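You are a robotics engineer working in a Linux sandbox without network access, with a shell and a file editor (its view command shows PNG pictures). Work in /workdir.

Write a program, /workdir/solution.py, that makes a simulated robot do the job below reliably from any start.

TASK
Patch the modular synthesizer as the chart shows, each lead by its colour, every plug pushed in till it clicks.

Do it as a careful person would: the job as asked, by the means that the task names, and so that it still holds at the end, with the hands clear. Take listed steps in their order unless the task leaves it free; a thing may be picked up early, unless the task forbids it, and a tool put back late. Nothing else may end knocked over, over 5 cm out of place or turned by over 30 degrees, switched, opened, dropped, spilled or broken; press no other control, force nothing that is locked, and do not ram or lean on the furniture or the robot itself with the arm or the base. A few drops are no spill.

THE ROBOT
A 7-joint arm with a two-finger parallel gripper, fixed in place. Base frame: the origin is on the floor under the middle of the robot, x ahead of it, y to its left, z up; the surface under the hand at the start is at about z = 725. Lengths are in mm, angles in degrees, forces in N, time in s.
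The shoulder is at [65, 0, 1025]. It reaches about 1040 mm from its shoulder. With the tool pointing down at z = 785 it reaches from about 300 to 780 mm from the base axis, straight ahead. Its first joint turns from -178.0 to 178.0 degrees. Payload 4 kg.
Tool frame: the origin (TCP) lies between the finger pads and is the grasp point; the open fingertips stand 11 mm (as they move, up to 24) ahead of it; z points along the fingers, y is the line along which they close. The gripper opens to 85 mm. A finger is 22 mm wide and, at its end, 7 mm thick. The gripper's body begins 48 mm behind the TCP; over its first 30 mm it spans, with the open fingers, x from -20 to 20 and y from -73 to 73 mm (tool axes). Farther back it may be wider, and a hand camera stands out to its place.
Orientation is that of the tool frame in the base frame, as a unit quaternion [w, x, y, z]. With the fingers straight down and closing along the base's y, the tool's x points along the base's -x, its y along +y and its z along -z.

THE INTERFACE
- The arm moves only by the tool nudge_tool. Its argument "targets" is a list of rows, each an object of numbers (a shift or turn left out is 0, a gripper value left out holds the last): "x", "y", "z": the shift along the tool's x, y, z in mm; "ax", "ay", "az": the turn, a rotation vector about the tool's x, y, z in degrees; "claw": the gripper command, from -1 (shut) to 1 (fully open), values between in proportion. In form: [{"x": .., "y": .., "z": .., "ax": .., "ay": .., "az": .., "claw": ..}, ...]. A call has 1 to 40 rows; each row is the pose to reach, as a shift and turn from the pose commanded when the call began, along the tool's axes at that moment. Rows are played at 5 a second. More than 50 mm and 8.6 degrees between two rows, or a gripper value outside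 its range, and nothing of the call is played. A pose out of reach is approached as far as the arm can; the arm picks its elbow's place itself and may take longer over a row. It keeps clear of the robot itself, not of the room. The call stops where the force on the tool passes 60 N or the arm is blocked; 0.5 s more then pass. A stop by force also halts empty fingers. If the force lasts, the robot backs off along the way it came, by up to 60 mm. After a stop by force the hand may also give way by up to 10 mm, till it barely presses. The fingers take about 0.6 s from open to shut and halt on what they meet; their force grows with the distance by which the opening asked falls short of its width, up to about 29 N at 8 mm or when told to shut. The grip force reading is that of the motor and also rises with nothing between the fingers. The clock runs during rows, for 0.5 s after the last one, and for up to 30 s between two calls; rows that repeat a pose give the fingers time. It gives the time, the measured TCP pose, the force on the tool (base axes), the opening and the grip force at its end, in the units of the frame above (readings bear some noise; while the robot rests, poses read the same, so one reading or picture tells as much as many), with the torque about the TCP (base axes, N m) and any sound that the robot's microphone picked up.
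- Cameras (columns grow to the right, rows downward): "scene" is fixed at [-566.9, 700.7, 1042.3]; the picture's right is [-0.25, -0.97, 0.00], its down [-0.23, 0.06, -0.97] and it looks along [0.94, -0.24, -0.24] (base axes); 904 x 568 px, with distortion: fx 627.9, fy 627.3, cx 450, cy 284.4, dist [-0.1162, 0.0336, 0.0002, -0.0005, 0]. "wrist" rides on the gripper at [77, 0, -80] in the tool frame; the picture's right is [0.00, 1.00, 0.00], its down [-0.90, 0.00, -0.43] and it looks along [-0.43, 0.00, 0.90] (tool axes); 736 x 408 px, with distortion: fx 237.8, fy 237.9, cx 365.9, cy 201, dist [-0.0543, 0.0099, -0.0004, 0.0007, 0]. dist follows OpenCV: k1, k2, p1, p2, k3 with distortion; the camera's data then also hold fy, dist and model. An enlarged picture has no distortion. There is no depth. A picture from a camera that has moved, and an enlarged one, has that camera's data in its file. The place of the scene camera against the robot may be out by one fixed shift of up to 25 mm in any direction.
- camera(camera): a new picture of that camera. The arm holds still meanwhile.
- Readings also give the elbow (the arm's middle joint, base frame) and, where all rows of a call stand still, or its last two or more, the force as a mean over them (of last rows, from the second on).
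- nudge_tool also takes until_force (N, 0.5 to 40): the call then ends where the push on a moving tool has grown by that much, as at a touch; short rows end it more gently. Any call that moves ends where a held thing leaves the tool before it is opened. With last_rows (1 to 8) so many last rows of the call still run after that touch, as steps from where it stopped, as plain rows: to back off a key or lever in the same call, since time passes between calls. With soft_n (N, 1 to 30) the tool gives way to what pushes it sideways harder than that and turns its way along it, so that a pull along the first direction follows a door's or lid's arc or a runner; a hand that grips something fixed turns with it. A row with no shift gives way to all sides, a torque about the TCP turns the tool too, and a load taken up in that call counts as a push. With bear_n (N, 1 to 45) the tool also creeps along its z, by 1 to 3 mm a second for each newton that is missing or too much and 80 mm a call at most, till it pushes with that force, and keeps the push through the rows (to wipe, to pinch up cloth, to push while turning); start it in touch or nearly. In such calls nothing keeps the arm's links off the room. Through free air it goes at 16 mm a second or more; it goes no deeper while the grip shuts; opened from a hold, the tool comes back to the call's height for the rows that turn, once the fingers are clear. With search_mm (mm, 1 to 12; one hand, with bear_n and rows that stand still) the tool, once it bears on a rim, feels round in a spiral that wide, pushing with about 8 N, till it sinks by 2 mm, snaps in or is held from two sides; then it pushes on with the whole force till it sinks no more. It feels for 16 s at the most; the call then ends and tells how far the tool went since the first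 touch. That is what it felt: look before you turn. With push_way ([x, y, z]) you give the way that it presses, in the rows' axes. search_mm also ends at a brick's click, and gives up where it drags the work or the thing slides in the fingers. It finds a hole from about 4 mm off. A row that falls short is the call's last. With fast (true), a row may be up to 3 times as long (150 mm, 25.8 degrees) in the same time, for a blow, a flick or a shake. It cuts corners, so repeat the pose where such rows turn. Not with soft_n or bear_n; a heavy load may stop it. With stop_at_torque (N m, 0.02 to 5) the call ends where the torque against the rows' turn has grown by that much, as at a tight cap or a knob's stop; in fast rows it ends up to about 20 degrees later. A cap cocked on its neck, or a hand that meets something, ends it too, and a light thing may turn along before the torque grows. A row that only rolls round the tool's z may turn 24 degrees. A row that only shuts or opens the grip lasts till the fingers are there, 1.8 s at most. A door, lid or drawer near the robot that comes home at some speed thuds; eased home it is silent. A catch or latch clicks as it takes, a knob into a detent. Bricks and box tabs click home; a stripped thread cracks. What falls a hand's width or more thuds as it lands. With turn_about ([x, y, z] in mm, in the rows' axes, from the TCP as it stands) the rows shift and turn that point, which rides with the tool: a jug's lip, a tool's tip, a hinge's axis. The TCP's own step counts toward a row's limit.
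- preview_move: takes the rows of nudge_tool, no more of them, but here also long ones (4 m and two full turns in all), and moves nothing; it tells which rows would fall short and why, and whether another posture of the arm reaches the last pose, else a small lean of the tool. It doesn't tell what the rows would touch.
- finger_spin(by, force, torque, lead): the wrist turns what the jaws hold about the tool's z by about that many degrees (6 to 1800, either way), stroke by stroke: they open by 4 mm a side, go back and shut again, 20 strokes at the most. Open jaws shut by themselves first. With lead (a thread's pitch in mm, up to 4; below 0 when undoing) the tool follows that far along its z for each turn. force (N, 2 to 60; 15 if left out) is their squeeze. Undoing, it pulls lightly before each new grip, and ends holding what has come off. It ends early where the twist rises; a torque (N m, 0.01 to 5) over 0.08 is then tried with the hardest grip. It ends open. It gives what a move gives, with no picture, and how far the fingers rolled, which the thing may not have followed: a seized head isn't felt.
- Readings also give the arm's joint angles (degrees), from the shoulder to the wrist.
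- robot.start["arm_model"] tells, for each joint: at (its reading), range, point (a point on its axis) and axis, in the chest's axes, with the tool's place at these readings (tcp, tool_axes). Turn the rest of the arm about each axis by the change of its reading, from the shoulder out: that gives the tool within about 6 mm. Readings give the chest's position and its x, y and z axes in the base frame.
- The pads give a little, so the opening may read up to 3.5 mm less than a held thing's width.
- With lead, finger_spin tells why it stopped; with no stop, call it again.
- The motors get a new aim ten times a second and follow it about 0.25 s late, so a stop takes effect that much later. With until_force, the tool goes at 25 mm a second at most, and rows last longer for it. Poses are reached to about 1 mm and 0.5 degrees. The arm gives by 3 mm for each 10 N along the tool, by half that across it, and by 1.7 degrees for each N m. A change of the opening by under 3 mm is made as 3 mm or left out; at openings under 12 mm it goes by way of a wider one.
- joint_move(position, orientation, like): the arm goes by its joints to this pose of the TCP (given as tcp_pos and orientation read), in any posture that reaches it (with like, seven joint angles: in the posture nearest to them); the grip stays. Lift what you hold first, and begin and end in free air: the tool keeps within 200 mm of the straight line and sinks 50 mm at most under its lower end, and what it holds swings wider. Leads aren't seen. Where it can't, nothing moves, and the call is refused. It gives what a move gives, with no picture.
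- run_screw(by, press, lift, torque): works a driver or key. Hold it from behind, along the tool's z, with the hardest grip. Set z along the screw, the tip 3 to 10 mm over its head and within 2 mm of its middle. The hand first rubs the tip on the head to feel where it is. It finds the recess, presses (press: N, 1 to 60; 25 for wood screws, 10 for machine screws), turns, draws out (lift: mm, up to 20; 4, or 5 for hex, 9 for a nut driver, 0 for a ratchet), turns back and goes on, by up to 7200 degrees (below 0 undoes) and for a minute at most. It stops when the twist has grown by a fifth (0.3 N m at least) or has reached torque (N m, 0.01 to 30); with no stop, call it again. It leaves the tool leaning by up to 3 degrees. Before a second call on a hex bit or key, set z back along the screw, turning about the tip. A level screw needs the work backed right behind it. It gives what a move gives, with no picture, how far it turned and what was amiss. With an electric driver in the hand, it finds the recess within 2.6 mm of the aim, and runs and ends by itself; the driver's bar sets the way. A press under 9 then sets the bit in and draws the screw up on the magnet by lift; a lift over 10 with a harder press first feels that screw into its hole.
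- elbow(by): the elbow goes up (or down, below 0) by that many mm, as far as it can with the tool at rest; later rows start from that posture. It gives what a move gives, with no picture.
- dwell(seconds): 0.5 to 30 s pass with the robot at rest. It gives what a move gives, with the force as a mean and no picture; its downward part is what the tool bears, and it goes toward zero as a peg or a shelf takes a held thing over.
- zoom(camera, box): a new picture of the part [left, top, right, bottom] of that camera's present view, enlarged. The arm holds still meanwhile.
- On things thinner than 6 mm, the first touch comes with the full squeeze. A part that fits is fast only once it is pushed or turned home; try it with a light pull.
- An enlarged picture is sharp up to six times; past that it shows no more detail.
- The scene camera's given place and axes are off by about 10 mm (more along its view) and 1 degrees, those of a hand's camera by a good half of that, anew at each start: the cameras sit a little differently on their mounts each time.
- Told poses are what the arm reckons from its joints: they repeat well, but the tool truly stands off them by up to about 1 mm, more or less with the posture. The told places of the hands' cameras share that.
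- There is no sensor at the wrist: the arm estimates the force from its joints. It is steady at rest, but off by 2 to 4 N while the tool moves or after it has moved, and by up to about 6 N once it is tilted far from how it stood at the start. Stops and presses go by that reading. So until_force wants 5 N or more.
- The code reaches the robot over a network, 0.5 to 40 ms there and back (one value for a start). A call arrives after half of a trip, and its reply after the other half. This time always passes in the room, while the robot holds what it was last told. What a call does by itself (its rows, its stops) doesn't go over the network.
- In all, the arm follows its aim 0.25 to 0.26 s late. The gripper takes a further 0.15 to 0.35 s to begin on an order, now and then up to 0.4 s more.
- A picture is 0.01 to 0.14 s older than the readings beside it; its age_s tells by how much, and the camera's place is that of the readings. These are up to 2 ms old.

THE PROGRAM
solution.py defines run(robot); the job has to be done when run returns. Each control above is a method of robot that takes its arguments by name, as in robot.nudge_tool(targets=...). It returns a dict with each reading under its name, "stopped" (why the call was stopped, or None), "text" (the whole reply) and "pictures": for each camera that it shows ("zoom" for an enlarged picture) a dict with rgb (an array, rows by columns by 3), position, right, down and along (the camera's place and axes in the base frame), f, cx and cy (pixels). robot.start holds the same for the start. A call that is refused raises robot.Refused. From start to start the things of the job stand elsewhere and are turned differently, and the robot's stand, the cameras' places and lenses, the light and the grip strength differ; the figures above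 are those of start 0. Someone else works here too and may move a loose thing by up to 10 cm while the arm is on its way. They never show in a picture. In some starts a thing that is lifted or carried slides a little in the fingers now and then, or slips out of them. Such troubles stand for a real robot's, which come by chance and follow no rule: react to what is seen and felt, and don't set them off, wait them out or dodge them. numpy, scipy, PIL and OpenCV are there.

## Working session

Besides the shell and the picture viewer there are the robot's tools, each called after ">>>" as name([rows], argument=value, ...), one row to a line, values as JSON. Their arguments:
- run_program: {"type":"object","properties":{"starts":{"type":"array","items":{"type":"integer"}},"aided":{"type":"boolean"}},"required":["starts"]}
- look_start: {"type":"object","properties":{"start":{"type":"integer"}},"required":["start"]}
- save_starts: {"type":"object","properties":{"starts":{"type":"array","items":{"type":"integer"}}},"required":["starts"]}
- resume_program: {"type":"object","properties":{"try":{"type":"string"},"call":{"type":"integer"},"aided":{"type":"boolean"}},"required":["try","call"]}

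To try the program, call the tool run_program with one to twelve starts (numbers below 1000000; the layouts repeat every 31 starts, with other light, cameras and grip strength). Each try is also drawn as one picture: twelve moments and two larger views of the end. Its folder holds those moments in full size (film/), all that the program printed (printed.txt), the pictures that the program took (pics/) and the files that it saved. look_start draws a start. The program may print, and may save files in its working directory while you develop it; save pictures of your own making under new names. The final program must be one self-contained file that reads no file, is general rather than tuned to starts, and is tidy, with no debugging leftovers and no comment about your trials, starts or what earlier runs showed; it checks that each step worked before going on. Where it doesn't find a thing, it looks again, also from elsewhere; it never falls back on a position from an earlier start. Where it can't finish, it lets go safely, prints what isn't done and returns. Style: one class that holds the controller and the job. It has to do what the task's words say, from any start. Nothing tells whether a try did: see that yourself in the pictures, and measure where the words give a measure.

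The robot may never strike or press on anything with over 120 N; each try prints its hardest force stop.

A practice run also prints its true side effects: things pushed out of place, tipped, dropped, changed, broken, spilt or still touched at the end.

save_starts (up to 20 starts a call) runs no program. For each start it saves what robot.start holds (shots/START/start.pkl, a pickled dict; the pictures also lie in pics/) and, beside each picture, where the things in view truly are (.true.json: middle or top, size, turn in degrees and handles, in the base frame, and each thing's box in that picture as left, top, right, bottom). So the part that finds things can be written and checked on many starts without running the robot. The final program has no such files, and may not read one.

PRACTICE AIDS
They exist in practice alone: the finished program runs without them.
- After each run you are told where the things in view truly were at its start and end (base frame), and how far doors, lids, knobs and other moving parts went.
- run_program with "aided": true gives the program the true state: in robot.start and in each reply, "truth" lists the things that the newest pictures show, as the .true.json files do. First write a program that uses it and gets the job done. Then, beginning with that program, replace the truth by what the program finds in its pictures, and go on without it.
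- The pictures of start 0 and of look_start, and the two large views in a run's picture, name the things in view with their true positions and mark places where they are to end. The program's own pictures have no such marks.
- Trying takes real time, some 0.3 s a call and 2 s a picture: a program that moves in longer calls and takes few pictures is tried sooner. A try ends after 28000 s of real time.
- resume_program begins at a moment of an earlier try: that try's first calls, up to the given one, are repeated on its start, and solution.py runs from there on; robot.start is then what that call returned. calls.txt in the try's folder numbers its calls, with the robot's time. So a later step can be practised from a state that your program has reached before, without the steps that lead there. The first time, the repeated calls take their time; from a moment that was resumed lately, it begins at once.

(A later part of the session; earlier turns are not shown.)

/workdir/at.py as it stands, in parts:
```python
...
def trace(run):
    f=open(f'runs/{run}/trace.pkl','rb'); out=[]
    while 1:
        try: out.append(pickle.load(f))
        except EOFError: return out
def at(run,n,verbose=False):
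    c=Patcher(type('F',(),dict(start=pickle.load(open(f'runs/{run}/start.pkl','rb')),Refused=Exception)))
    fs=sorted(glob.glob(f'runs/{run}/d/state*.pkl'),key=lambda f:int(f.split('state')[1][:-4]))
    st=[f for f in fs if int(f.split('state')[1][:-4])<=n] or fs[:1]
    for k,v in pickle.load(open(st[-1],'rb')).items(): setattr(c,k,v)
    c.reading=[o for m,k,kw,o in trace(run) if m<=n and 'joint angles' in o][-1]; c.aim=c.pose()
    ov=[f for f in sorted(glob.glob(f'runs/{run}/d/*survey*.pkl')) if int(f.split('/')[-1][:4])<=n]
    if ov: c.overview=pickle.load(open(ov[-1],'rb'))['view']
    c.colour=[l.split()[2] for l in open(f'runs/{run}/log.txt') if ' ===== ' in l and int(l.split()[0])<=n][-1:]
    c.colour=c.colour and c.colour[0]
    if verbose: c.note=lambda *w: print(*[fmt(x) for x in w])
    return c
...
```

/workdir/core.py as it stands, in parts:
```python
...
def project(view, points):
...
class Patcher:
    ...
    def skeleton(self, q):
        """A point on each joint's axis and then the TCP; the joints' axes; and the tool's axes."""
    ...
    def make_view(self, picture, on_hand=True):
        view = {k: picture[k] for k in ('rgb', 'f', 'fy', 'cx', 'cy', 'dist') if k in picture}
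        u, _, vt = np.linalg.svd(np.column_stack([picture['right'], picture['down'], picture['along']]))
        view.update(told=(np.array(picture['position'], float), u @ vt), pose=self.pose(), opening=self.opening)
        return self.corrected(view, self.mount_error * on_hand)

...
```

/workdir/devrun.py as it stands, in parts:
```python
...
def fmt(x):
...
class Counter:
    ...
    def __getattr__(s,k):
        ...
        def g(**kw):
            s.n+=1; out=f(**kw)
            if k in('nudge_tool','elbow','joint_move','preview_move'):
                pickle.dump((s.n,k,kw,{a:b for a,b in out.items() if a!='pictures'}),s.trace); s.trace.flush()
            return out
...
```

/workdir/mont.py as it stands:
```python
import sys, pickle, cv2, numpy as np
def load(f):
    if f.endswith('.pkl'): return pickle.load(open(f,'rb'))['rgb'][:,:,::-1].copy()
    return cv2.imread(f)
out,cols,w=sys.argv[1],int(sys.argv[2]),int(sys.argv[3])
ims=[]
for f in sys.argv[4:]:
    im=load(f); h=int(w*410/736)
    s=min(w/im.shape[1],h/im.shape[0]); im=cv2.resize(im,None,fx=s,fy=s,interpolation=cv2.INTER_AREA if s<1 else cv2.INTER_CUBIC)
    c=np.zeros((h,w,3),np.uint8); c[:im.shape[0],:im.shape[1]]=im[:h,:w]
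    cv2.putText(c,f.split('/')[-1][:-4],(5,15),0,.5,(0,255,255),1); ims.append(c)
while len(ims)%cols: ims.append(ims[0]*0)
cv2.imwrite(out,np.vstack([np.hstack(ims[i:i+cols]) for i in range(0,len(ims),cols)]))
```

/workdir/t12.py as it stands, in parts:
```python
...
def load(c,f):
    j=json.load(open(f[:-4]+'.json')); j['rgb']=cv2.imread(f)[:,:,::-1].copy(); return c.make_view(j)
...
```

View /workdir/m.jpg

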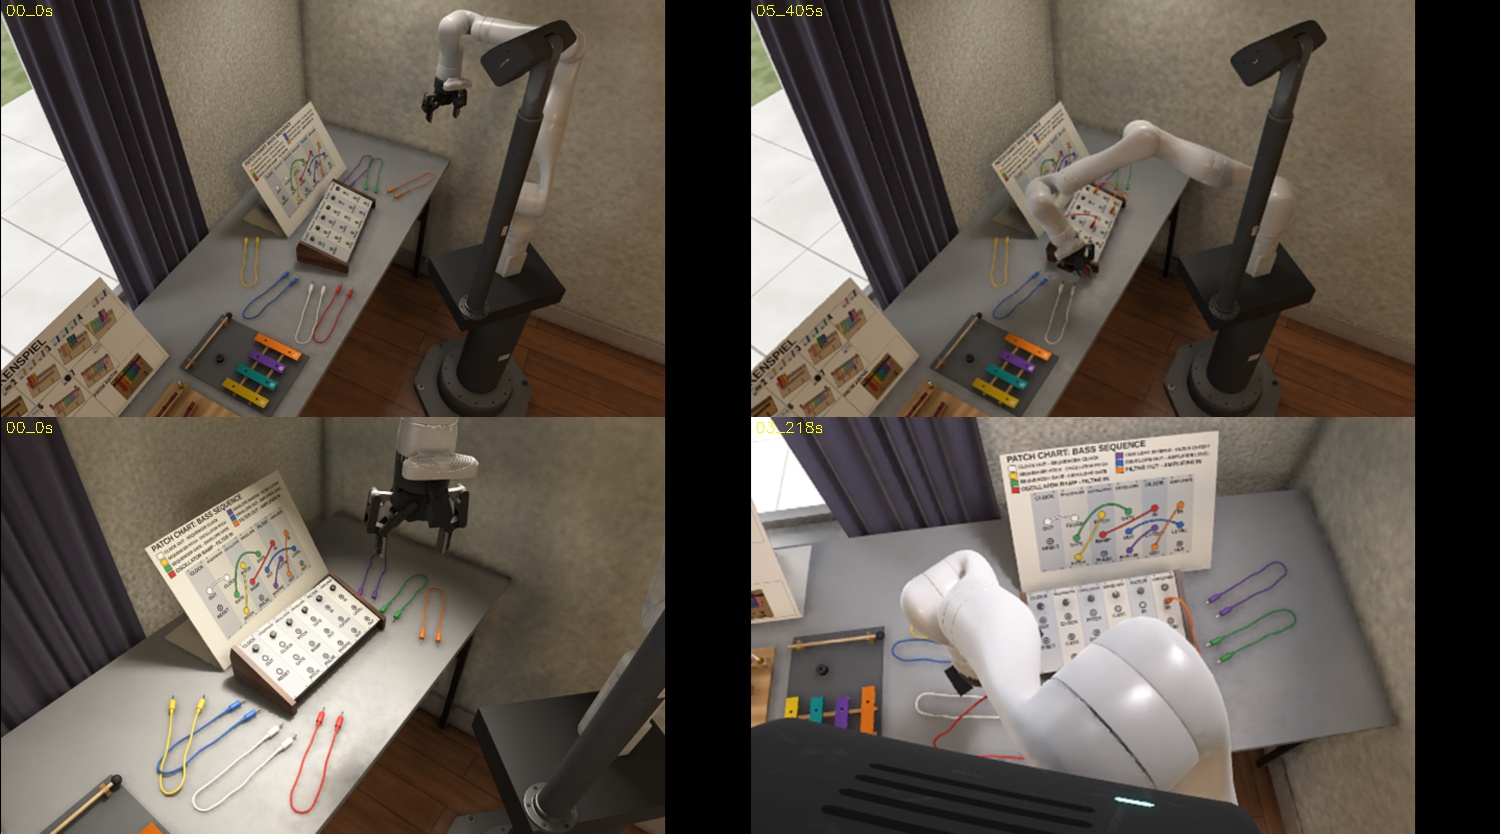

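```bash
cd /workdir && python - <<'P'
from at import *
import cv2
def view(run):
    c=at(run,60); s=pickle.load(open(f'runs/{run}/start.pkl','rb')); return c,c.make_view(s['pictures']['scene'],False)
c,v=view('022_start47')
img=cv2.cvtColor(v['rgb'],cv2.COLOR_RGB2BGR).copy()
im2=cv2.resize(img,None,fx=2,fy=2)
for xy in ((-35,152),(-60,120)):
  for z in range(750,1700,100):
    u=project(v,np.array([*xy,z],float))*2; cv2.circle(im2,tuple(int(a) for a in u),3,(0,0,255) if xy[0]==-35 else (0,255,0),-1); 
    if xy[0]==-35: cv2.putText(im2,str(z),(int(u[0])+8,int(u[1])),0,.5,(0,255,255))
c,w=view('022_start52')
im3=cv2.resize(cv2.cvtColor(w['rgb'],cv2.COLOR_RGB2BGR),None,fx=1,fy=1)
for x in range(-40,200,40):
  for y in range(40,320,40):
    u=project(w,np.array([x,y,1530.])); cv2.circle(im3,tuple(int(a) for a in u),3,(0,0,255),-1); cv2.putText(im3,f'{x},{y}',(int(u[0])+4,int(u[1])),0,.4,(0,255,255))
out=np.zeros((1136,700+904,3),np.uint8); out[:,:700]=im2[:,1050:1750]; out[:568,700:]=im3
cv2.imwrite('m.jpg',out)
P
```

```text
(no output)
```

View /workdir/m.jpg

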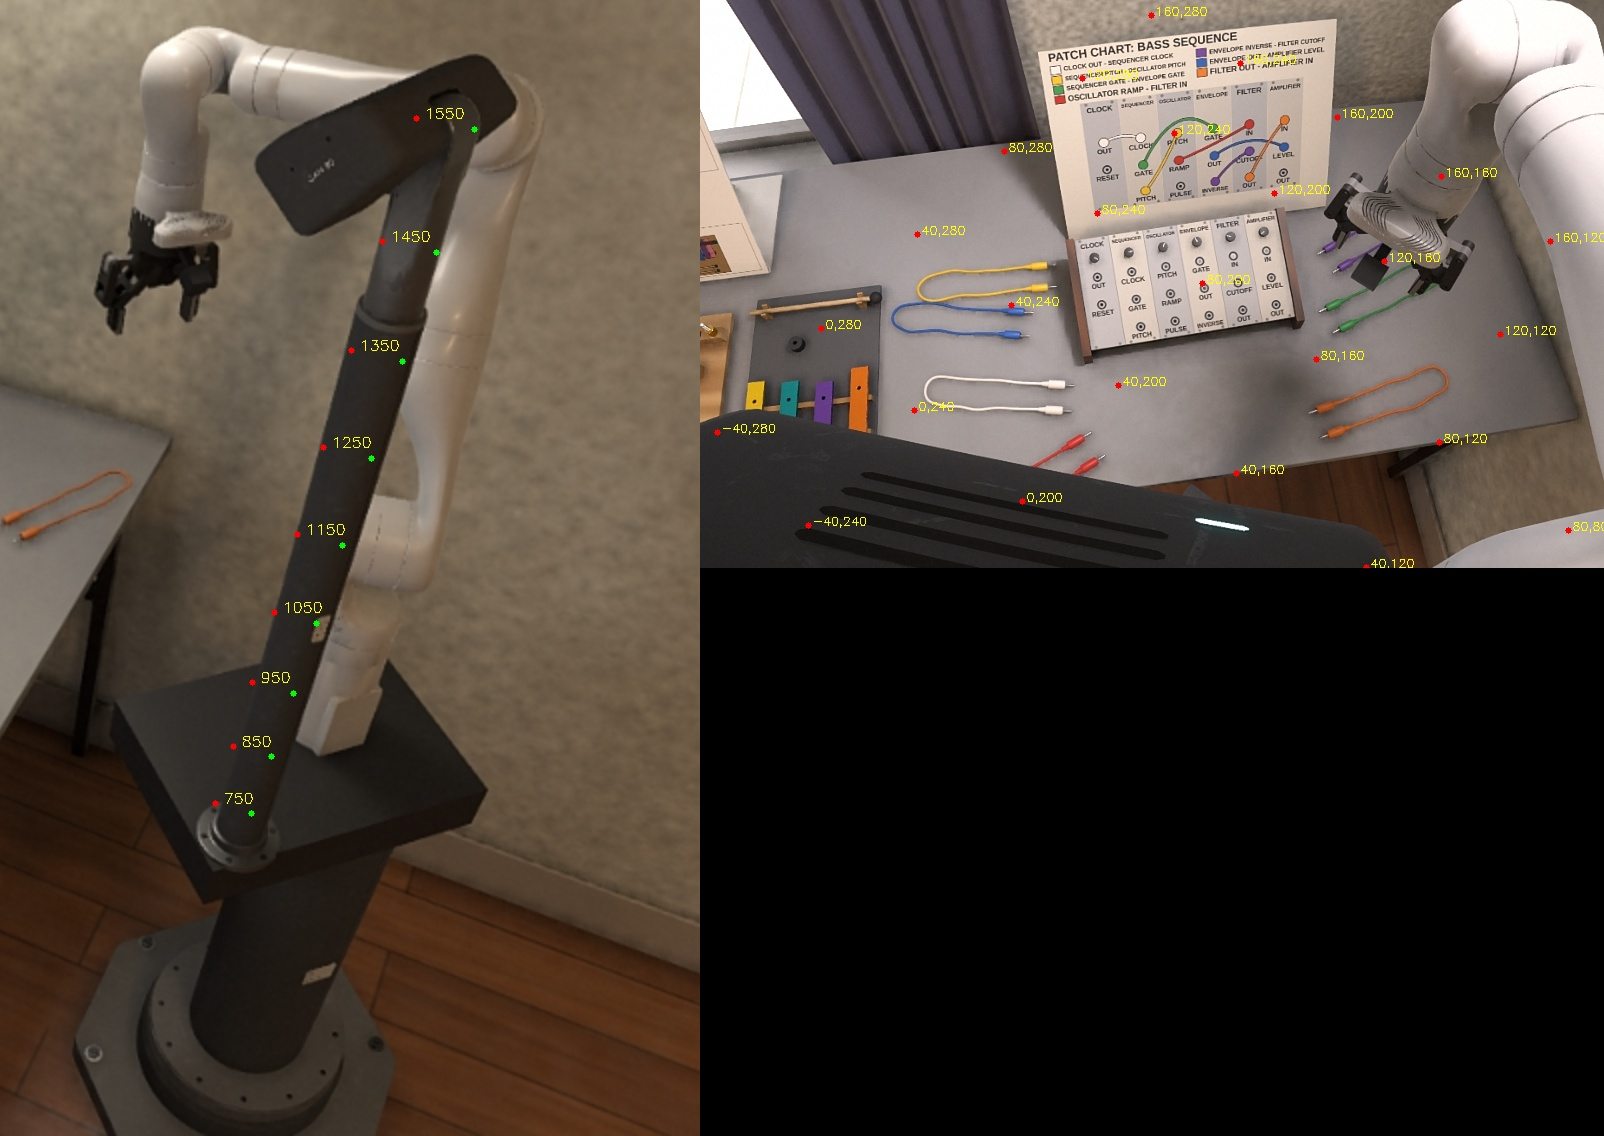

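```bash
cd /workdir && cat > t31.py <<'P'
from at import *
t=np.linspace(0,1,12)[:,None]; out=[]; q2=[]
for run in sorted(glob.glob('runs/0[12][0-9]_*')):
    run=run[5:]
    try: T=trace(run); c=at(run,60)
    except Exception as e: continue
    for n,k,kw,o in T:
        if 'joint angles' in o:
            pts=c.skeleton(np.array(o['joint angles']))[0]
            S=pts[3]+t*(pts[5]-pts[3]); d=np.hypot(S[:,0]+45,S[:,1]-140); j=d.argmin()
            if d[j]<105: out.append((round(d[j]),run,n,j,fmt(np.round(S[j])),'leant' in o['text']))
            if run>'019': q2.append((o['joint angles'][1],o['joint angles'][3]))
seen=set()
for o in sorted(out):
    if (o[1],o[2]//10) not in seen: print(o); seen.add((o[1],o[2]//10))
q2=np.array(q2); print(np.histogram(q2[:,0],[-90,-30,-10,0,5,10,15,20,25,30,40,120])[0],np.histogram(q2[:,1],[0,100,110,120,125,130,135,140,150])[0])
P
python t31.py | tail -32
```

```text
(101, '022_start46', 137, np.int64(4), '[28.0 211.0 1333.0]', False)
(101, '022_start48', 446, np.int64(0), '[39.0 196.0 1396.0]', False)
(101, '022_start51', 1171, np.int64(7), '[56.0 132.0 1302.0]', False)
(101, '022_start53', 1, np.int64(3), '[56.0 148.0 1428.0]', False)
(102, '016_start8', 1405, np.int64(6), '[56.0 146.0 1307.0]', False)
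(102, '019_start31', 310, np.int64(6), '[50.0 104.0 1350.0]', False)
(102, '019_start38', 206, np.int64(0), '[52.0 108.0 1432.0]', False)
(102, '019_start39', 23, np.int64(7), '[57.0 145.0 1337.0]', False)
(102, '019_start40', 423, np.int64(0), '[39.0 199.0 1395.0]', False)
(102, '022_start48', 746, np.int64(0), '[46.0 185.0 1402.0]', False)
(103, '015_start0', 612, np.int64(0), '[41.0 195.0 1397.0]', False)
(103, '015_start20', 1, np.int64(0), '[58.0 145.0 1420.0]', False)
(103, '016_start6', 722, np.int64(8), '[-70.0 240.0 1079.0]', False)
(103, '016_start8', 1507, np.int64(6), '[58.0 145.0 1306.0]', False)
(103, '019_start31', 135, np.int64(0), '[-120.0 210.0 1342.0]', False)
(103, '019_start31', 356, np.int64(4), '[47.0 187.0 1345.0]', False)
(103, '019_start38', 351, np.int64(0), '[41.0 197.0 1396.0]', False)
(103, '022_start56', 582, np.int64(0), '[-60.0 242.0 1347.0]', False)
(103, '022_start56', 1100, np.int64(0), '[40.0 198.0 1396.0]', False)
(104, '015_start2', 270, np.int64(0), '[48.0 185.0 1402.0]', False)
(104, '016_start14', 218, np.int64(0), '[48.0 187.0 1402.0]', False)
(104, '016_start8', 21, np.int64(0), '[59.0 134.0 1424.0]', False)
(104, '016_start8', 1184, np.int64(3), '[59.0 144.0 1392.0]', False)
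(104, '019_start34', 298, np.int64(5), '[44.0 194.0 1317.0]', False)
(104, '019_start41', 1072, np.int64(0), '[28.0 215.0 1385.0]', False)
(104, '022_start46', 1791, np.int64(0), '[20.0 221.0 1381.0]', False)
(104, '022_start51', 1094, np.int64(0), '[59.0 144.0 1420.0]', False)
(104, '022_start53', 307, np.int64(0), '[24.0 218.0 1383.0]', False)
(105, '016_start10', 633, np.int64(0), '[58.0 156.0 1416.0]', False)
(105, '022_start45', 554, np.int64(0), '[46.0 192.0 1399.0]', False)
(105, '022_start51', 1370, np.int64(0), '[56.0 167.0 1411.0]', False)
[   6   14  123  185  235  350  485  626  761 2554 9717] [8307 1981 1903 1022  893  658  239   53]
```

```bash
cd /workdir && python t31.py | head -24
```

```text
(54, '019_start39', 835, np.int64(4), '[-31.0 192.0 1299.0]', False)
(65, '019_start39', 827, np.int64(2), '[-107.0 157.0 1356.0]', False)
(72, '019_start40', 384, np.int64(4), '[-80.0 203.0 1303.0]', False)
(72, '019_start40', 566, np.int64(2), '[-90.0 196.0 1339.0]', False)
(76, '016_start10', 988, np.int64(4), '[-88.0 203.0 1276.0]', False)
(76, '022_start56', 576, np.int64(7), '[-31.0 215.0 1188.0]', False)
(77, '016_start15', 352, np.int64(2), '[-84.0 207.0 1335.0]', False)
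(77, '019_start40', 366, np.int64(3), '[-34.0 217.0 1307.0]', False)
(77, '019_start40', 544, np.int64(3), '[-57.0 217.0 1296.0]', False)
(81, '022_start45', 18, np.int64(0), '[36.0 144.0 1419.0]', False)
(81, '022_start46', 713, np.int64(2), '[8.0 79.0 1404.0]', False)
(81, '022_start56', 755, np.int64(2), '[-17.0 216.0 1335.0]', False)
(82, '016_start6', 977, np.int64(1), '[-71.0 218.0 1340.0]', False)
(83, '019_start37', 538, np.int64(0), '[36.0 157.0 1415.0]', False)
(83, '022_start45', 20, np.int64(0), '[38.0 137.0 1422.0]', False)
(83, '022_start53', 886, np.int64(5), '[30.0 175.0 1339.0]', False)
(83, '022_start56', 764, np.int64(2), '[-25.0 221.0 1337.0]', False)
(84, '016_start10', 996, np.int64(6), '[-65.0 222.0 1214.0]', False)
(84, '022_start52', 776, np.int64(2), '[-86.0 213.0 1339.0]', False)
(84, '022_start52', 781, np.int64(2), '[-86.0 213.0 1339.0]', False)
(86, '016_start14', 17, np.int64(0), '[41.0 133.0 1423.0]', False)
(86, '022_start45', 268, np.int64(6), '[40.0 152.0 1327.0]', False)
(86, '022_start48', 711, np.int64(0), '[-31.0 225.0 1369.0]', False)
(86, '022_start49', 22, np.int64(0), '[40.0 148.0 1418.0]', False)Exception ignored on flushing sys.stdout:
BrokenPipeError: [Errno 32] Broken pipe
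```

```bash
cd /workdir && awk '$1>=177 && $1<=352' runs/022_start46/log.txt | grep -v " went \| elbow " | cut -c1-190 | head -70; ls runs/022_start46/d | grep jpg | awk -F_ '$1>=177 && $1<=352' | tr '\n' ' '
```

```text
177 ===== red ((2 1)) 252.80
183 in sight red (0.67 0.48 0.39 0.36) ((0.84 False [45.4 -85.1 11.3] [-0.58 -0.76 -0.31]))
183 costs (125.34) (0.00)
186 confirm [0.63 0.82] [44.5 -85.9 12.2] [-0.45 -0.73 -0.50]
192 plan 111.81 35 [27 55 7 86 -27 69 -147] ((2 1) 120.00 141.53)
194 hover [0.20 0.50] 0.20 [45.0 -85.4 9.2] [-0.48 -0.80 -0.36] [33 52 24 86 -34 80 -138]
195 moved 0.73 [43.5 -104.0 9.1] [-0.46 -0.82 -0.34]
197 at grasp [-0.17 0.65 -0.15] [-1.2 0.2 2.7]
198 straddling [0.22] [0.72] [8.1 -3.7 3.7] 23.40
200 skimmed 60 [0.64 0.17 0.24] [0.3 1.6 1.4]
201 shut 0.00 15.60
204 SOUGHT (0.77 True [4.4 1.8 6.9] 0.98)
206 skimmed 60 [0.53 0.66 0.07] [1.10 1.20 1.40]
207 straddling [0.39] [0.76] [6.1 -2.4 3.4] 2.61
209 skimmed 60 [0.38 0.73 -0.30] [0.20 1.00 -0.20]
210 shut 11.80 25.50
212 held 0.77 tip [24.5 0.5 42.2] angle 56.35 -0.35 was [22.1 0.0 37.4] 59.95
212    to table 103.81 [177.6 -97.2 28.6] [-0.98 -0.20 -0.00] True
228 laid True [160.3 -99.7 7.7] [-1.4 0.8 4.6]
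229 REGRIP (None [160.6 -100.2 6.0] [-0.98 -0.19 0.00])
232 skimmed 35 [0.55 0.50 0.91] [0.0 1.8 5.4]
233 straddling [0.34] [0.42] [26.6 1.7 -22.8] 45.21
234 shut 9.90 0.60
236 held 0.25 tip [10.3 -0.1 46.9] angle 35.27 0.01 was [10.3 -0.0 47.0] 35.23
236    to table 90.56 [146.3 -126.1 25.7] [-1.00 0.06 0.00] True
245 laid True [128.5 -125.1 7.1] [-1.8 0.5 4.1]
246 REGRIP (None [128.5 -125.1 6.0] [-1.00 0.07 0.00])
249 skimmed 30 [0.75 0.22 0.26] [-2.8 1.0 4.0]
250 straddling [0.09] [0.11] [-2.9 -0.1 -2.0] 0.59
251 shut 0.00 20.80
254 SOUGHT None
260 ===== red ((2 1)) 376.50
268 in sight red (0.62 0.29) ((0.62 False [129.2 -64.3 27.6] [-0.74 0.12 0.66]))
268 costs (238.75) (0.69)
273 confirm [0.18 0.58] [129.2 -64.2 26.5] [-0.72 0.06 0.69]
279 in sight red (0.63 0.31) ((0.72 False [131.8 -64.0 19.8] [-0.72 0.08 0.69]))
279 costs (246.56) (0.77)
282 confirm [0.20 0.54] [135.5 -70.4 38.4] [-0.64 0.03 0.77]
286 in sight red (0.60 0.31) ((0.51 False [119.3 -64.3 32.1] [-0.85 0.10 0.52]))
286 costs (241.88) (0.72)
289 confirm [0.31 0.46] [130.2 -63.8 21.2] [-0.65 0.00 0.76]
293 in sight red (0.40) ((0.63 False [168.1 -69.7 21.3] [-0.16 -0.20 -0.97]))
293 costs (90.12) (0.00)
298 confirm [0.53 0.23] [160.1 -73.0 16.0] [0.29 0.01 -0.96]
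302 in sight red (0.38) ()
302 costs () ()
305 in sight red () ()
305 costs () ()
311 in sight red (0.65 0.38) ((0.56 False [104.6 -66.4 29.2] [-0.96 0.22 0.15]))
311 costs (220.09) (0.81)
314 confirm [0.19 0.53] [92.5 -70.8 42.5] [-0.96 0.12 0.26]
320 in sight red (0.38 0.30 0.30) ()
320 costs () ()
323 in sight red () ()
323 costs () ()
338 CABLE [0.63 0.49 0.64 0.61 -0.04 -0.02 0.50 0.53 0.44 0.63 0.64 0.62 0.67 -0.00 -0.00 -0.00 -0.00 -0.00 -0.00] [[146.8 -67.1 5.9] [168.7 -71.5 6.7] [169.1 -78.2 27.2] [151.4 -79.7 43.1] 
338    to table 65.35 [119.6 -153.3 25.4] [-1.00 0.06 -0.00] False
342 plan 94.42 65 [2 43 0 113 -60 36 -2] None
345 at grasp [0.34 0.41 -0.05] [-1.8 -0.1 0.9]
346 pinched 0.00 56
352 ===== red ((2 1)) 477.60
0177_scene.jpg 0182_survey_red.jpg 0183_examine_red.jpg 0186_confirm_red.jpg 0194_hover_red.jpg 0195_examine_red.jpg 0198_straddle_red.jpg 0204_examine_red.jpg 0207_straddle_red.jpg 0212_held_red.jpg 0233_straddle_red.jpg 0236_held_red.jpg 0250_straddle_red.jpg 0254_examine_red.jpg 0260_scene.jpg 0267_survey_red.jpg 0268_examine_red.jpg 0273_confirm_red.jpg 0278_survey_red.jpg 0279_examine_red.jpg 0282_confirm_red.jpg 0285_survey_red.jpg 0286_examine_red.jpg 0289_confirm_red.jpg 0292_survey_red.jpg 0293_examine_red.jpg 0298_confirm_red.jpg 0301_survey_red.jpg 0302_examine_red.jpg 0305_survey_red.jpg 0310_survey_red.jpg 0311_examine_red.jpg 0314_confirm_red.jpg 0317_survey_red.jpg 0318_examine_red.jpg 0319_examine_red.jpg 0320_examine_red.jpg 0323_survey_red.jpg 0338_cable_0.jpg 0338_cable_1.jpg 0338_cable_2.jpg 0352_scene.jpg 
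```

```bash
cd /workdir/runs/022_start46/d && python ../../../mont.py ../../../m.jpg 3 520 0177_scene.jpg 0183_examine_red.jpg 0212_held_red.jpg 0233_straddle_red.jpg 0236_held_red.jpg 0250_straddle_red.jpg 0254_examine_red.jpg 0268_examine_red.jpg 0273_confirm_red.jpg 0338_cable_0.jpg 0338_cable_1.jpg 0338_cable_2.jpg
```

```text
(no output)
```

View /workdir/m.jpg

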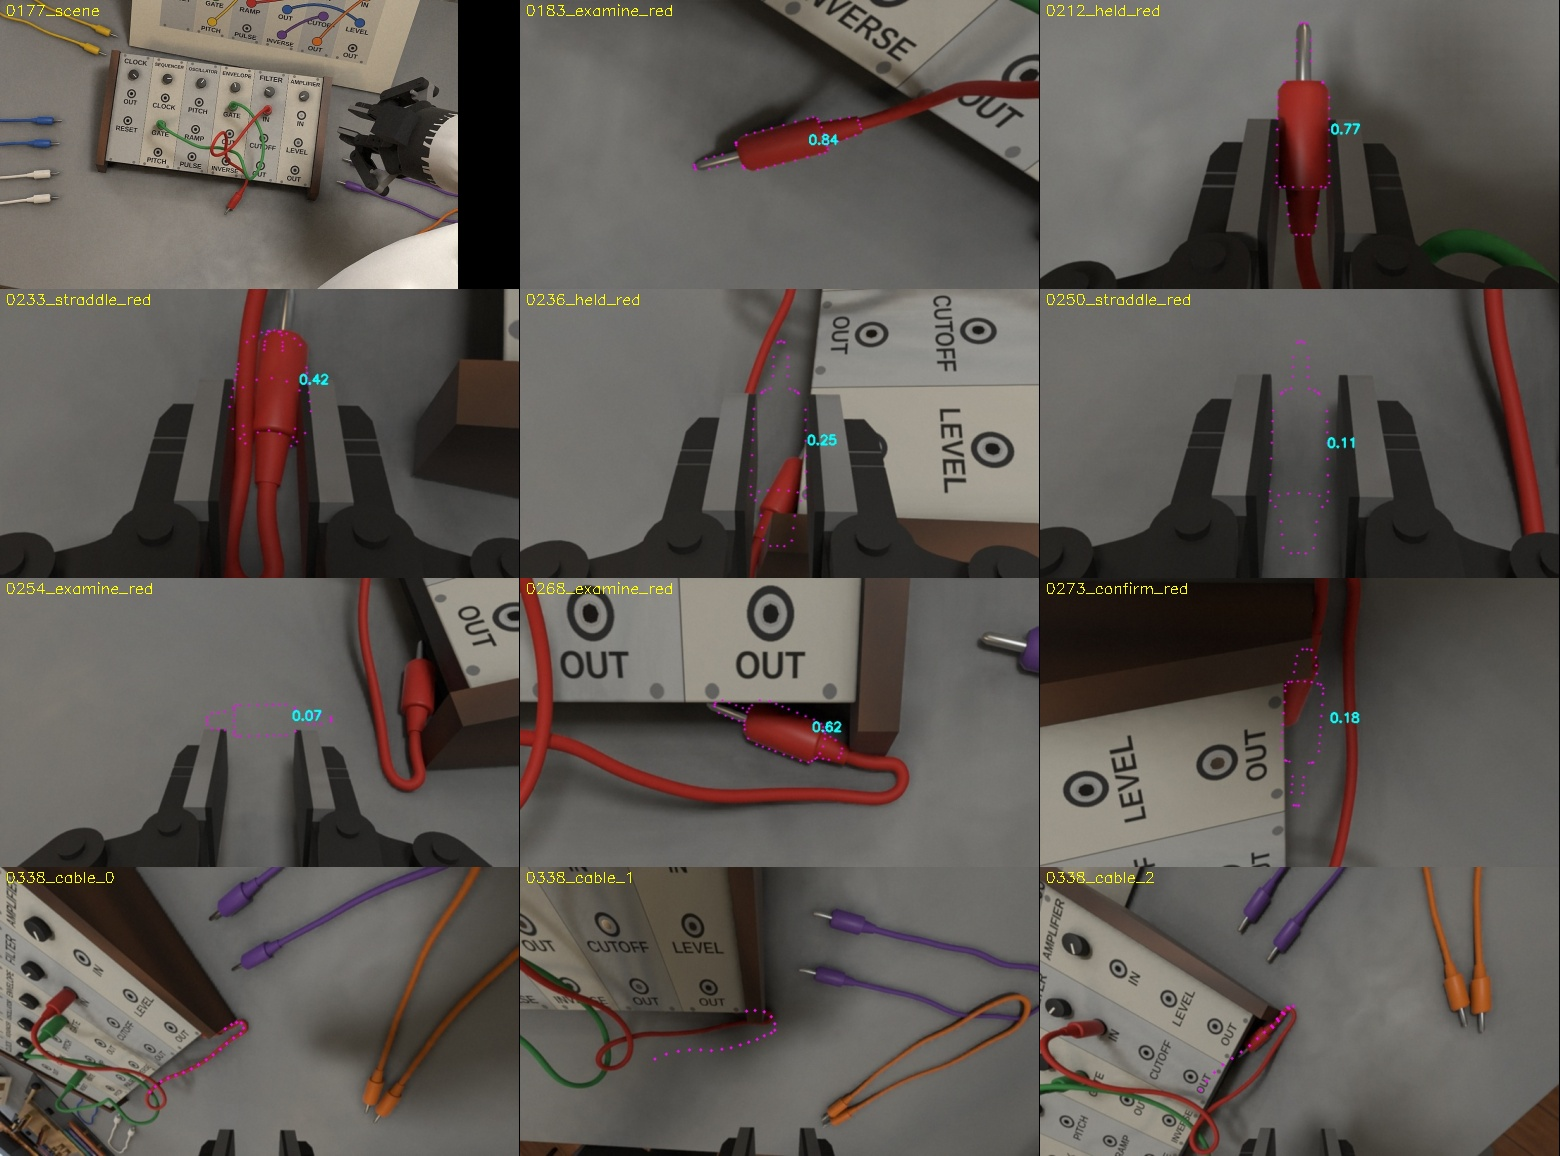

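```bash
cd /workdir && awk '$1>=90 && $1<=380' runs/022_start50/log.txt | grep -v " went \| elbow \|costs () \|sight [a-z]* () " | cut -c1-170 | head -60; cd runs/022_start50/d; ls | grep jpg | awk -F_ '$1>=85 && $1<=380' | grep -v survey | tr '\n' ' '
```

```text
90 ===== orange ((5 0)) 122.10
95 in sight orange (0.59 0.53 0.52 0.48 0.40 0.31) ((0.53 False [-137.0 -62.4 51.8] [0.76 -0.13 0.64]))
95 costs (170.00) (0.00)
98 confirm [0.12 0.51] [-132.2 -63.7 55.8] [-0.73 0.05 -0.68]
105 in sight orange (0.50 0.42 0.41 0.41 0.35) ((0.53 False [-137.4 -47.7 57.1] [0.75 -0.29 0.59]))
105 costs (270) (1)
108 confirm [0.06 0.52] [-138.0 -48.1 56.5] [0.76 -0.30 0.58]
115 in sight orange (0.50 0.47 0.47 0.44 0.43 0.36) ((0.51 False [-135.8 82.9 101.5] [-0.85 0.22 -0.48]))
115 costs (155.30) (1)
118 confirm [0.18 0.41] [-134.7 82.4 101.8] [0.87 -0.40 0.30]
125 in sight orange (0.49 0.48 0.42 0.33) ()
134 in sight orange (0.49 0.46 0.46 0.46 0.46 0.45) ()
138 in sight orange (0.33) ()
149 in sight orange (0.41 0.36 0.36 0.34 0.32 0.29) ()
158 in sight orange (0.50 0.49 0.47 0.46 0.45 0.44) ((0.51 False [136.0 83.6 102.7] [0.84 0.20 -0.51]))
158 costs (135.89) (1)
161 confirm [0.20 0.31] [140.1 85.7 103.0] [-0.87 -0.21 0.44]
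166 in sight orange (0.39 0.38) ()
166    to table 66.68 [-5.3 -127.3 28.0] [0.92 0.39 -0.00] False
173 plan 144.30 75 [0 60 -0 96 -119 -69 0] None
175 hover [0.17 0.48] 0.06 [-130.9 -63.4 57.4] [-0.77 0.12 -0.63] [15 58 16 95 -135 -65 12]
181 ===== orange ((5 0)) 228.90
181    rehearsal failed 30 0 [27 51 12 67 -143 -102 26]
186 in sight orange (0.41 0.38) ()
194 in sight orange (0.50 0.49 0.47 0.47 0.46 0.36) ((0.51 False [-134.7 82.8 102.8] [0.82 -0.18 0.54]))
194 costs (217.42) (1)
199 confirm [0.17 0.47] [-130.1 80.1 104.0] [-0.82 0.43 -0.37]
203 in sight orange (0.46 0.42 0.40 0.30) ((0.51 False [-137.7 -66.5 24.5] [-0.46 0.09 -0.88]))
203 costs (111.75) (0.00)
206 confirm [0.09 0.42] [-132.3 -65.2 28.1] [0.51 0.01 0.86]
213 in sight orange (0.51 0.49 0.40 0.34) ()
219 in sight orange (0.49 0.47 0.46 0.46 0.44 0.43) ((0.52 False [-137.2 80.7 117.9] [0.52 -0.15 0.84]))
219 costs (270) (1)
222 confirm [0.14 0.49] [-138.4 80.7 116.2] [0.51 -0.09 0.86]
226 in sight orange (0.31) ()
237 in sight orange (0.43 0.42 0.40 0.37 0.37 0.33) ()
246 in sight orange (0.51 0.47 0.45 0.42 0.39 0.32) ()
254 in sight orange (0.46 0.46 0.40 0.39 0.36) ()
254    to table 83.44 [-37.3 -127.3 28.0] [0.92 0.39 -0.00] False
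264 plan 147.94 75 [-5 73 -0 65 -107 -90 20] None
266 hover [0.14 0.51] 0.01 [-135.4 78.5 120.0] [-0.58 0.43 -0.69] [3 72 6 64 -115 -90 24]
268    rehearsal failed 7 0 [5 72 6 62 -116 -93 25]
271 ===== orange ((5 0)) 336.20
271    rehearsal failed 27 0 [12 66 5 52 -117 -106 38]
283 in sight orange (0.50 0.49 0.47 0.45 0.45 0.43) ()
292 in sight orange (0.53 0.51 0.48 0.46 0.36 0.31) ()
298 in sight orange (0.48 0.47 0.46 0.46 0.45 0.45) ((0.51 False [-137.5 80.8 117.9] [0.52 -0.14 0.84]))
298 costs (270) (1)
301 confirm [0.10 0.51] [-136.9 80.4 118.3] [0.51 -0.08 0.86]
305 in sight orange (0.34) ()
309 in sight orange (0.48 0.48 0.41 0.31) ((0.51 False [-137.4 -50.0 56.6] [0.75 -0.29 0.59]))
309 costs (270) (1)
312 confirm [0.09 0.50] [-137.8 -49.8 56.1] [-0.72 0.18 -0.67]
316 in sight orange (0.55 0.45 0.43 0.43 0.43 0.43) ((0.54 False [-142.6 65.4 108.3] [0.35 0.37 0.86]))
316 costs (270) (1)
319 confirm [0.15 0.51] [-145.3 69.2 104.4] [-0.16 0.98 0.08]
328 in sight orange (0.50 0.40 0.38 0.36 0.36 0.32) ()
337 in sight orange (0.55 0.47 0.43 0.40 0.33 0.31) ()
345 in sight orange (0.45 0.44 0.41 0.38 0.33) ()
356 CABLE [0.68 0.68 0.67 0.67 0.58 0.58 0.70 0.68 0.72 0.70 0.70 0.68 0.56 0.54 0.67 0.63 0.63 0.66 0.65 0.62 0.73 0.62 0.60 0.71 0.47 0.02 0.66 0.71 0.72 0.58 0.56 0.49
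0090_scene.jpg 0094_examine_orange.jpg 0095_examine_orange.jpg 0098_confirm_orange.jpg 0102_examine_orange.jpg 0103_examine_orange.jpg 0104_examine_orange.jpg 0105_examine_orange.jpg 0108_confirm_orange.jpg 0112_examine_orange.jpg 0113_examine_orange.jpg 0114_examine_orange.jpg 0115_examine_orange.jpg 0118_confirm_orange.jpg 0122_examine_orange.jpg 0123_examine_orange.jpg 0124_examine_orange.jpg 0125_examine_orange.jpg 0129_examine_orange.jpg 0130_examine_orange.jpg 0131_examine_orange.jpg 0132_examine_orange.jpg 0133_examine_orange.jpg 0134_examine_orange.jpg 0138_examine_orange.jpg 0144_examine_orange.jpg 0145_examine_orange.jpg 0146_examine_orange.jpg 0147_examine_orange.jpg 0148_examine_orange.jpg 0149_examine_orange.jpg 0153_examine_orange.jpg 0154_examine_orange.jpg 0155_examine_orange.jpg 0156_examine_orange.jpg 0157_examine_orange.jpg 0158_examine_orange.jpg 0161_confirm_orange.jpg 0165_examine_orange.jpg 0166_examine_orange.jpg 0175_hover_orange.jpg 0176_examine_orange.jpg 0181_scene.jpg 0185_examine_orange.jpg 0186_examine_orange.jpg 0193_examine_orange.jpg 0194_examine_orange.jpg 0199_confirm_orange.jpg 0203_examine_orange.jpg 0206_confirm_orange.jpg 0210_examine_orange.jpg 0211_examine_orange.jpg 0212_examine_orange.jpg 0213_examine_orange.jpg 0217_examine_orange.jpg 0218_examine_orange.jpg 0219_examine_orange.jpg 0222_confirm_orange.jpg 0226_examine_orange.jpg 0232_examine_orange.jpg 0233_examine_orange.jpg 0234_examine_orange.jpg 0235_examine_orange.jpg 0236_examine_orange.jpg 0237_examine_orange.jpg 0241_examine_orange.jpg 0242_examine_orange.jpg 0243_examine_orange.jpg 0244_examine_orange.jpg 0245_examine_orange.jpg 0246_examine_orange.jpg 0250_examine_orange.jpg 0251_examine_orange.jpg 0252_examine_orange.jpg 0253_examine_orange.jpg 0254_examine_orange.jpg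 0266_hover_orange.jpg 0267_examine_orange.jpg 0271_scene.jpg 0278_examine_orange.jpg 0279_examine_orange.jpg 0280_examine_orange.jpg 0281_examine_orange.jpg 0282_examine_orange.jpg 0283_examine_orange.jpg 0287_examine_orange.jpg 0288_examine_orange.jpg 0289_examine_orange.jpg 0290_examine_orange.jpg 0291_examine_orange.jpg 0292_examine_orange.jpg 0296_examine_orange.jpg 0297_examine_orange.jpg 0298_examine_orange.jpg 0301_confirm_orange.jpg 0305_examine_orange.jpg 0309_examine_orange.jpg 0312_confirm_orange.jpg 0316_examine_orange.jpg 0319_confirm_orange.jpg 0323_examine_orange.jpg 0324_examine_orange.jpg 0325_examine_orange.jpg 0326_examine_orange.jpg 0327_examine_orange.jpg 0328_examine_orange.jpg 0332_examine_orange.jpg 0333_examine_orange.jpg 0334_examine_orange.jpg 0335_examine_orange.jpg 0336_examine_orange.jpg 0337_examine_orange.jpg 0341_examine_orange.jpg 0342_examine_orange.jpg 0343_examine_orange.jpg 0344_examine_orange.jpg 0345_examine_orange.jpg 0356_cable_0.jpg 0356_cable_1.jpg 0356_cable_2.jpg 0372_scene.jpg 0378_examine_orange.jpg 0379_examine_orange.jpg 0380_examine_orange.jpg 
```

```bash
cd /workdir/runs/022_start50/d && python ../../../mont.py ../../../m.jpg 3 520 ../film/00*.png 0090_scene.jpg $(ls | grep "survey.*jpg" | awk -F_ '$1>=90' | head -1) 0095_examine_orange.jpg 0356_cable_0.jpg 0372_scene.jpg 0735_scene.jpg 0775_scene.jpg ../film/11*.png
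```

```text
(no output)
```

View /workdir/m.jpg

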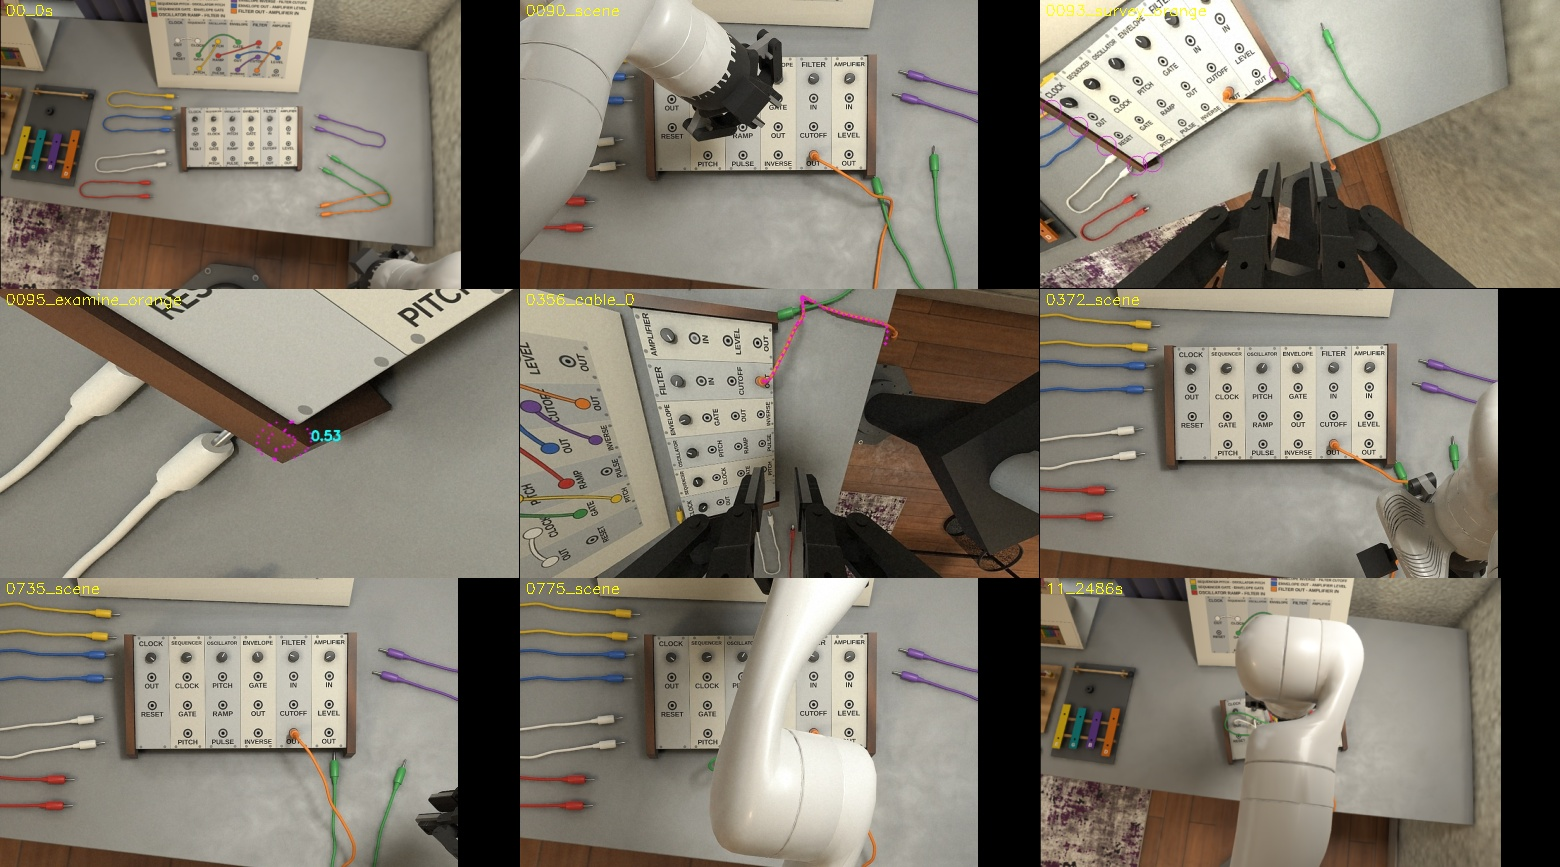

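```bash
cd /workdir && awk '$1>=1054 && $1<=1300' runs/022_start51/log.txt | grep -v " went \| elbow \|costs () \|sight [a-z]* () " | cut -c1-170 | head -50; cd runs/022_start51/d; python ../../../mont.py ../../../m.jpg 3 520 1054_scene.jpg $(ls | grep "jpg" | awk -F_ '$1>1054 && $1<1236' | grep "examine\|hover\|confirm\|cable_0\|slit\|snag" | head -14)
```

```text
1054 ===== yellow ((2 0)) 1610.90
1058 in sight yellow (0.47) ((0.75 True [-86.7 -68.8 6.1] [-0.98 0.19 0.00]))
1058 costs (170.00) (0.00)
1069 CABLE [-0.00 -0.01 -0.01 0.12 0.43 0.55 0.55 0.61 0.61 0.73 0.72 0.75 0.71 0.74 0.66 0.71 0.72 0.70 0.58] [[-64.2 -70.3 8.1] [-49.1 -77.5 24.6] [-32.9 -82.7 41.4] [-
1069    to table 69.40 [-140.0 -178.7 27.2] [-0.72 0.69 0.00] False
1077 plan 147.25 65 [76 40 -0 108 44 25 20] None
1080 at grasp [-0.06 0.35 1.04] [-0.2 0.6 2.8]
1081 pinched 0.00 56
1086 ===== yellow ((2 0)) 1660.50
1096 in sight yellow (0.56 0.31) ((0.65 False [-85.3 -63.9 26.5] [-0.98 0.09 0.17]))
1096 costs (170.00) (0.00)
1099 confirm [0.08 0.66] [-86.4 -64.7 28.8] [-0.96 0.05 0.27]
1103 in sight yellow (0.40) ()
1111 in sight yellow (0.45 0.35) ()
1125    to table 71.74 [-197.6 -148.6 28.0] [-0.97 0.24 -0.00] False
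1131 plan 172.82 105 [98 60 0 114 -75 -56 95] None
1133 hover [0.14 0.60] 0.08 [-87.3 -65.1 30.6] [-0.97 0.06 0.22] [84 60 -28 118 105 80 -80]
1134 moved 0.73 [-82.6 -62.9 13.0] [-0.97 0.13 -0.18]
1154 CABLE [0.58 0.51 0.57 0.61 0.61 0.65 0.68 0.60 0.65 0.70 0.71 0.70 0.66 0.46 0.53 0.67 0.70 0.68 0.63] [[-61.6 -67.3 19.2] [-40.5 -72.6 28.3] [-22.7 -80.7 42.0] [-4.
1154    to table 40.89 [-166.0 -151.1 31.8] [-0.72 0.69 -0.00] False
1162 plan 74.62 65 [76 48 0 129 -24 -39 91] None
1165 at grasp [0.2 -1.0 2.1] [-2.4 -2.7 4.4]
1166 pinched 0.80 8
1172 ===== yellow ((2 0)) 1776.10
1181 in sight yellow (0.46 0.41) ((0.57 False [-72.7 -63.8 28.8] [-0.56 0.08 0.82]))
1181 costs (170.00) (0.00)
1184 confirm [0.22 0.31] [-70.2 -65.9 45.5] [-0.12 0.15 -0.98]
1188 in sight yellow (0.57) ()
1197 in sight yellow (0.56 0.51 0.32) ((0.57 False [-24.7 -66.3 37.3] [-0.90 -0.10 0.42]))
1197 costs (170.00) (0.00)
1200 confirm [0.56 0.72] [-34.0 -71.8 53.3] [0.00 0.35 -0.94]
1202 plan 75.07 30 [56 49 -0 81 -16 56 -25] ((2 0) 80.00 14.87)
1204 hover [0.64 0.56 0.72] 0.17 [-33.7 -72.0 53.3] [0.00 0.35 -0.94] [46 49 -15 73 -2 63 -34]
1205    move ended stopped in row 3: the force on the tool changed by as much as was asked; the commanded pos 0.00 [3.8 0.1 3.5] [48 50 -15 71 0 65 -32]
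1205 HELD BACK False [-15.3 -37.2 110.8] 0 3 22.00 stopped in row 3: the force on the tool changed by as much a
1207    move ended stopped in row 2: the force on the tool changed by as much as was asked; the commanded pos 0.00 [3.3 0.7 2.7] [47 50 -15 72 -1 64 -33]
1207 HELD BACK True [-12.4 -37.2 111.1] 0 3 22.00 stopped in row 2: the force on the tool changed by as much a
1210 at grasp [20.9 29.9 39.6] [-0.2 0.4 -2.4]
1213    move ended stopped in row 6: the force on the tool changed by as much as was asked; the commanded pos 0.00 [3.7 1.5 0.2] [48 48 -15 76 -0 62 -33]
1213 HELD BACK False [-13.0 -55.0 114.1] 2 7 22.00 stopped in row 6: the force on the tool changed by as much a
1215    move ended stopped in row 5: the force on the tool changed by as much as was asked; the commanded pos 0.00 [3.3 2.0 2.1] [48 47 -15 78 0 61 -32]
1215 HELD BACK False [-16.8 -67.5 107.9] 4 7 22.00 stopped in row 5: the force on the tool changed by as much a
1217    move ended stopped in row 2: the force on the tool changed by as much as was asked; the commanded pos 0.00 [1.0 0.3 2.7] [48 48 -15 77 -0 61 -33]
1217 HELD BACK True [-15.9 -62.3 109.5] 3 7 22.00 stopped in row 2: the force on the tool changed by as much a
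1220 at grasp [19.6 48.2 41.4] [0.40 0.20 0.00]
1223    move ended stopped in row 3: the force on the tool changed by as much as was asked; the commanded pos 0.00 [1.1 -2.9 1.1] [48 51 -14 67 -0 68 -32]
1223 HELD BACK False [-8.7 -21.9 120.3] 0 5 21.70 stopped in row 3: the force on the tool changed by as much a
1225    move ended stopped in row 3: the force on the tool changed by as much as was asked; the commanded pos 0.00 [1.8 -1.9 2.2] [48 52 -14 67 -0 68 -32]
1225 HELD BACK True [-10.7 -22.5 119.7] 0 5 21.70 stopped in row 3: the force on the tool changed by as much a
1228 at grasp [23.3 0.6 58.1] [2.5 2.6 -1.2]
```

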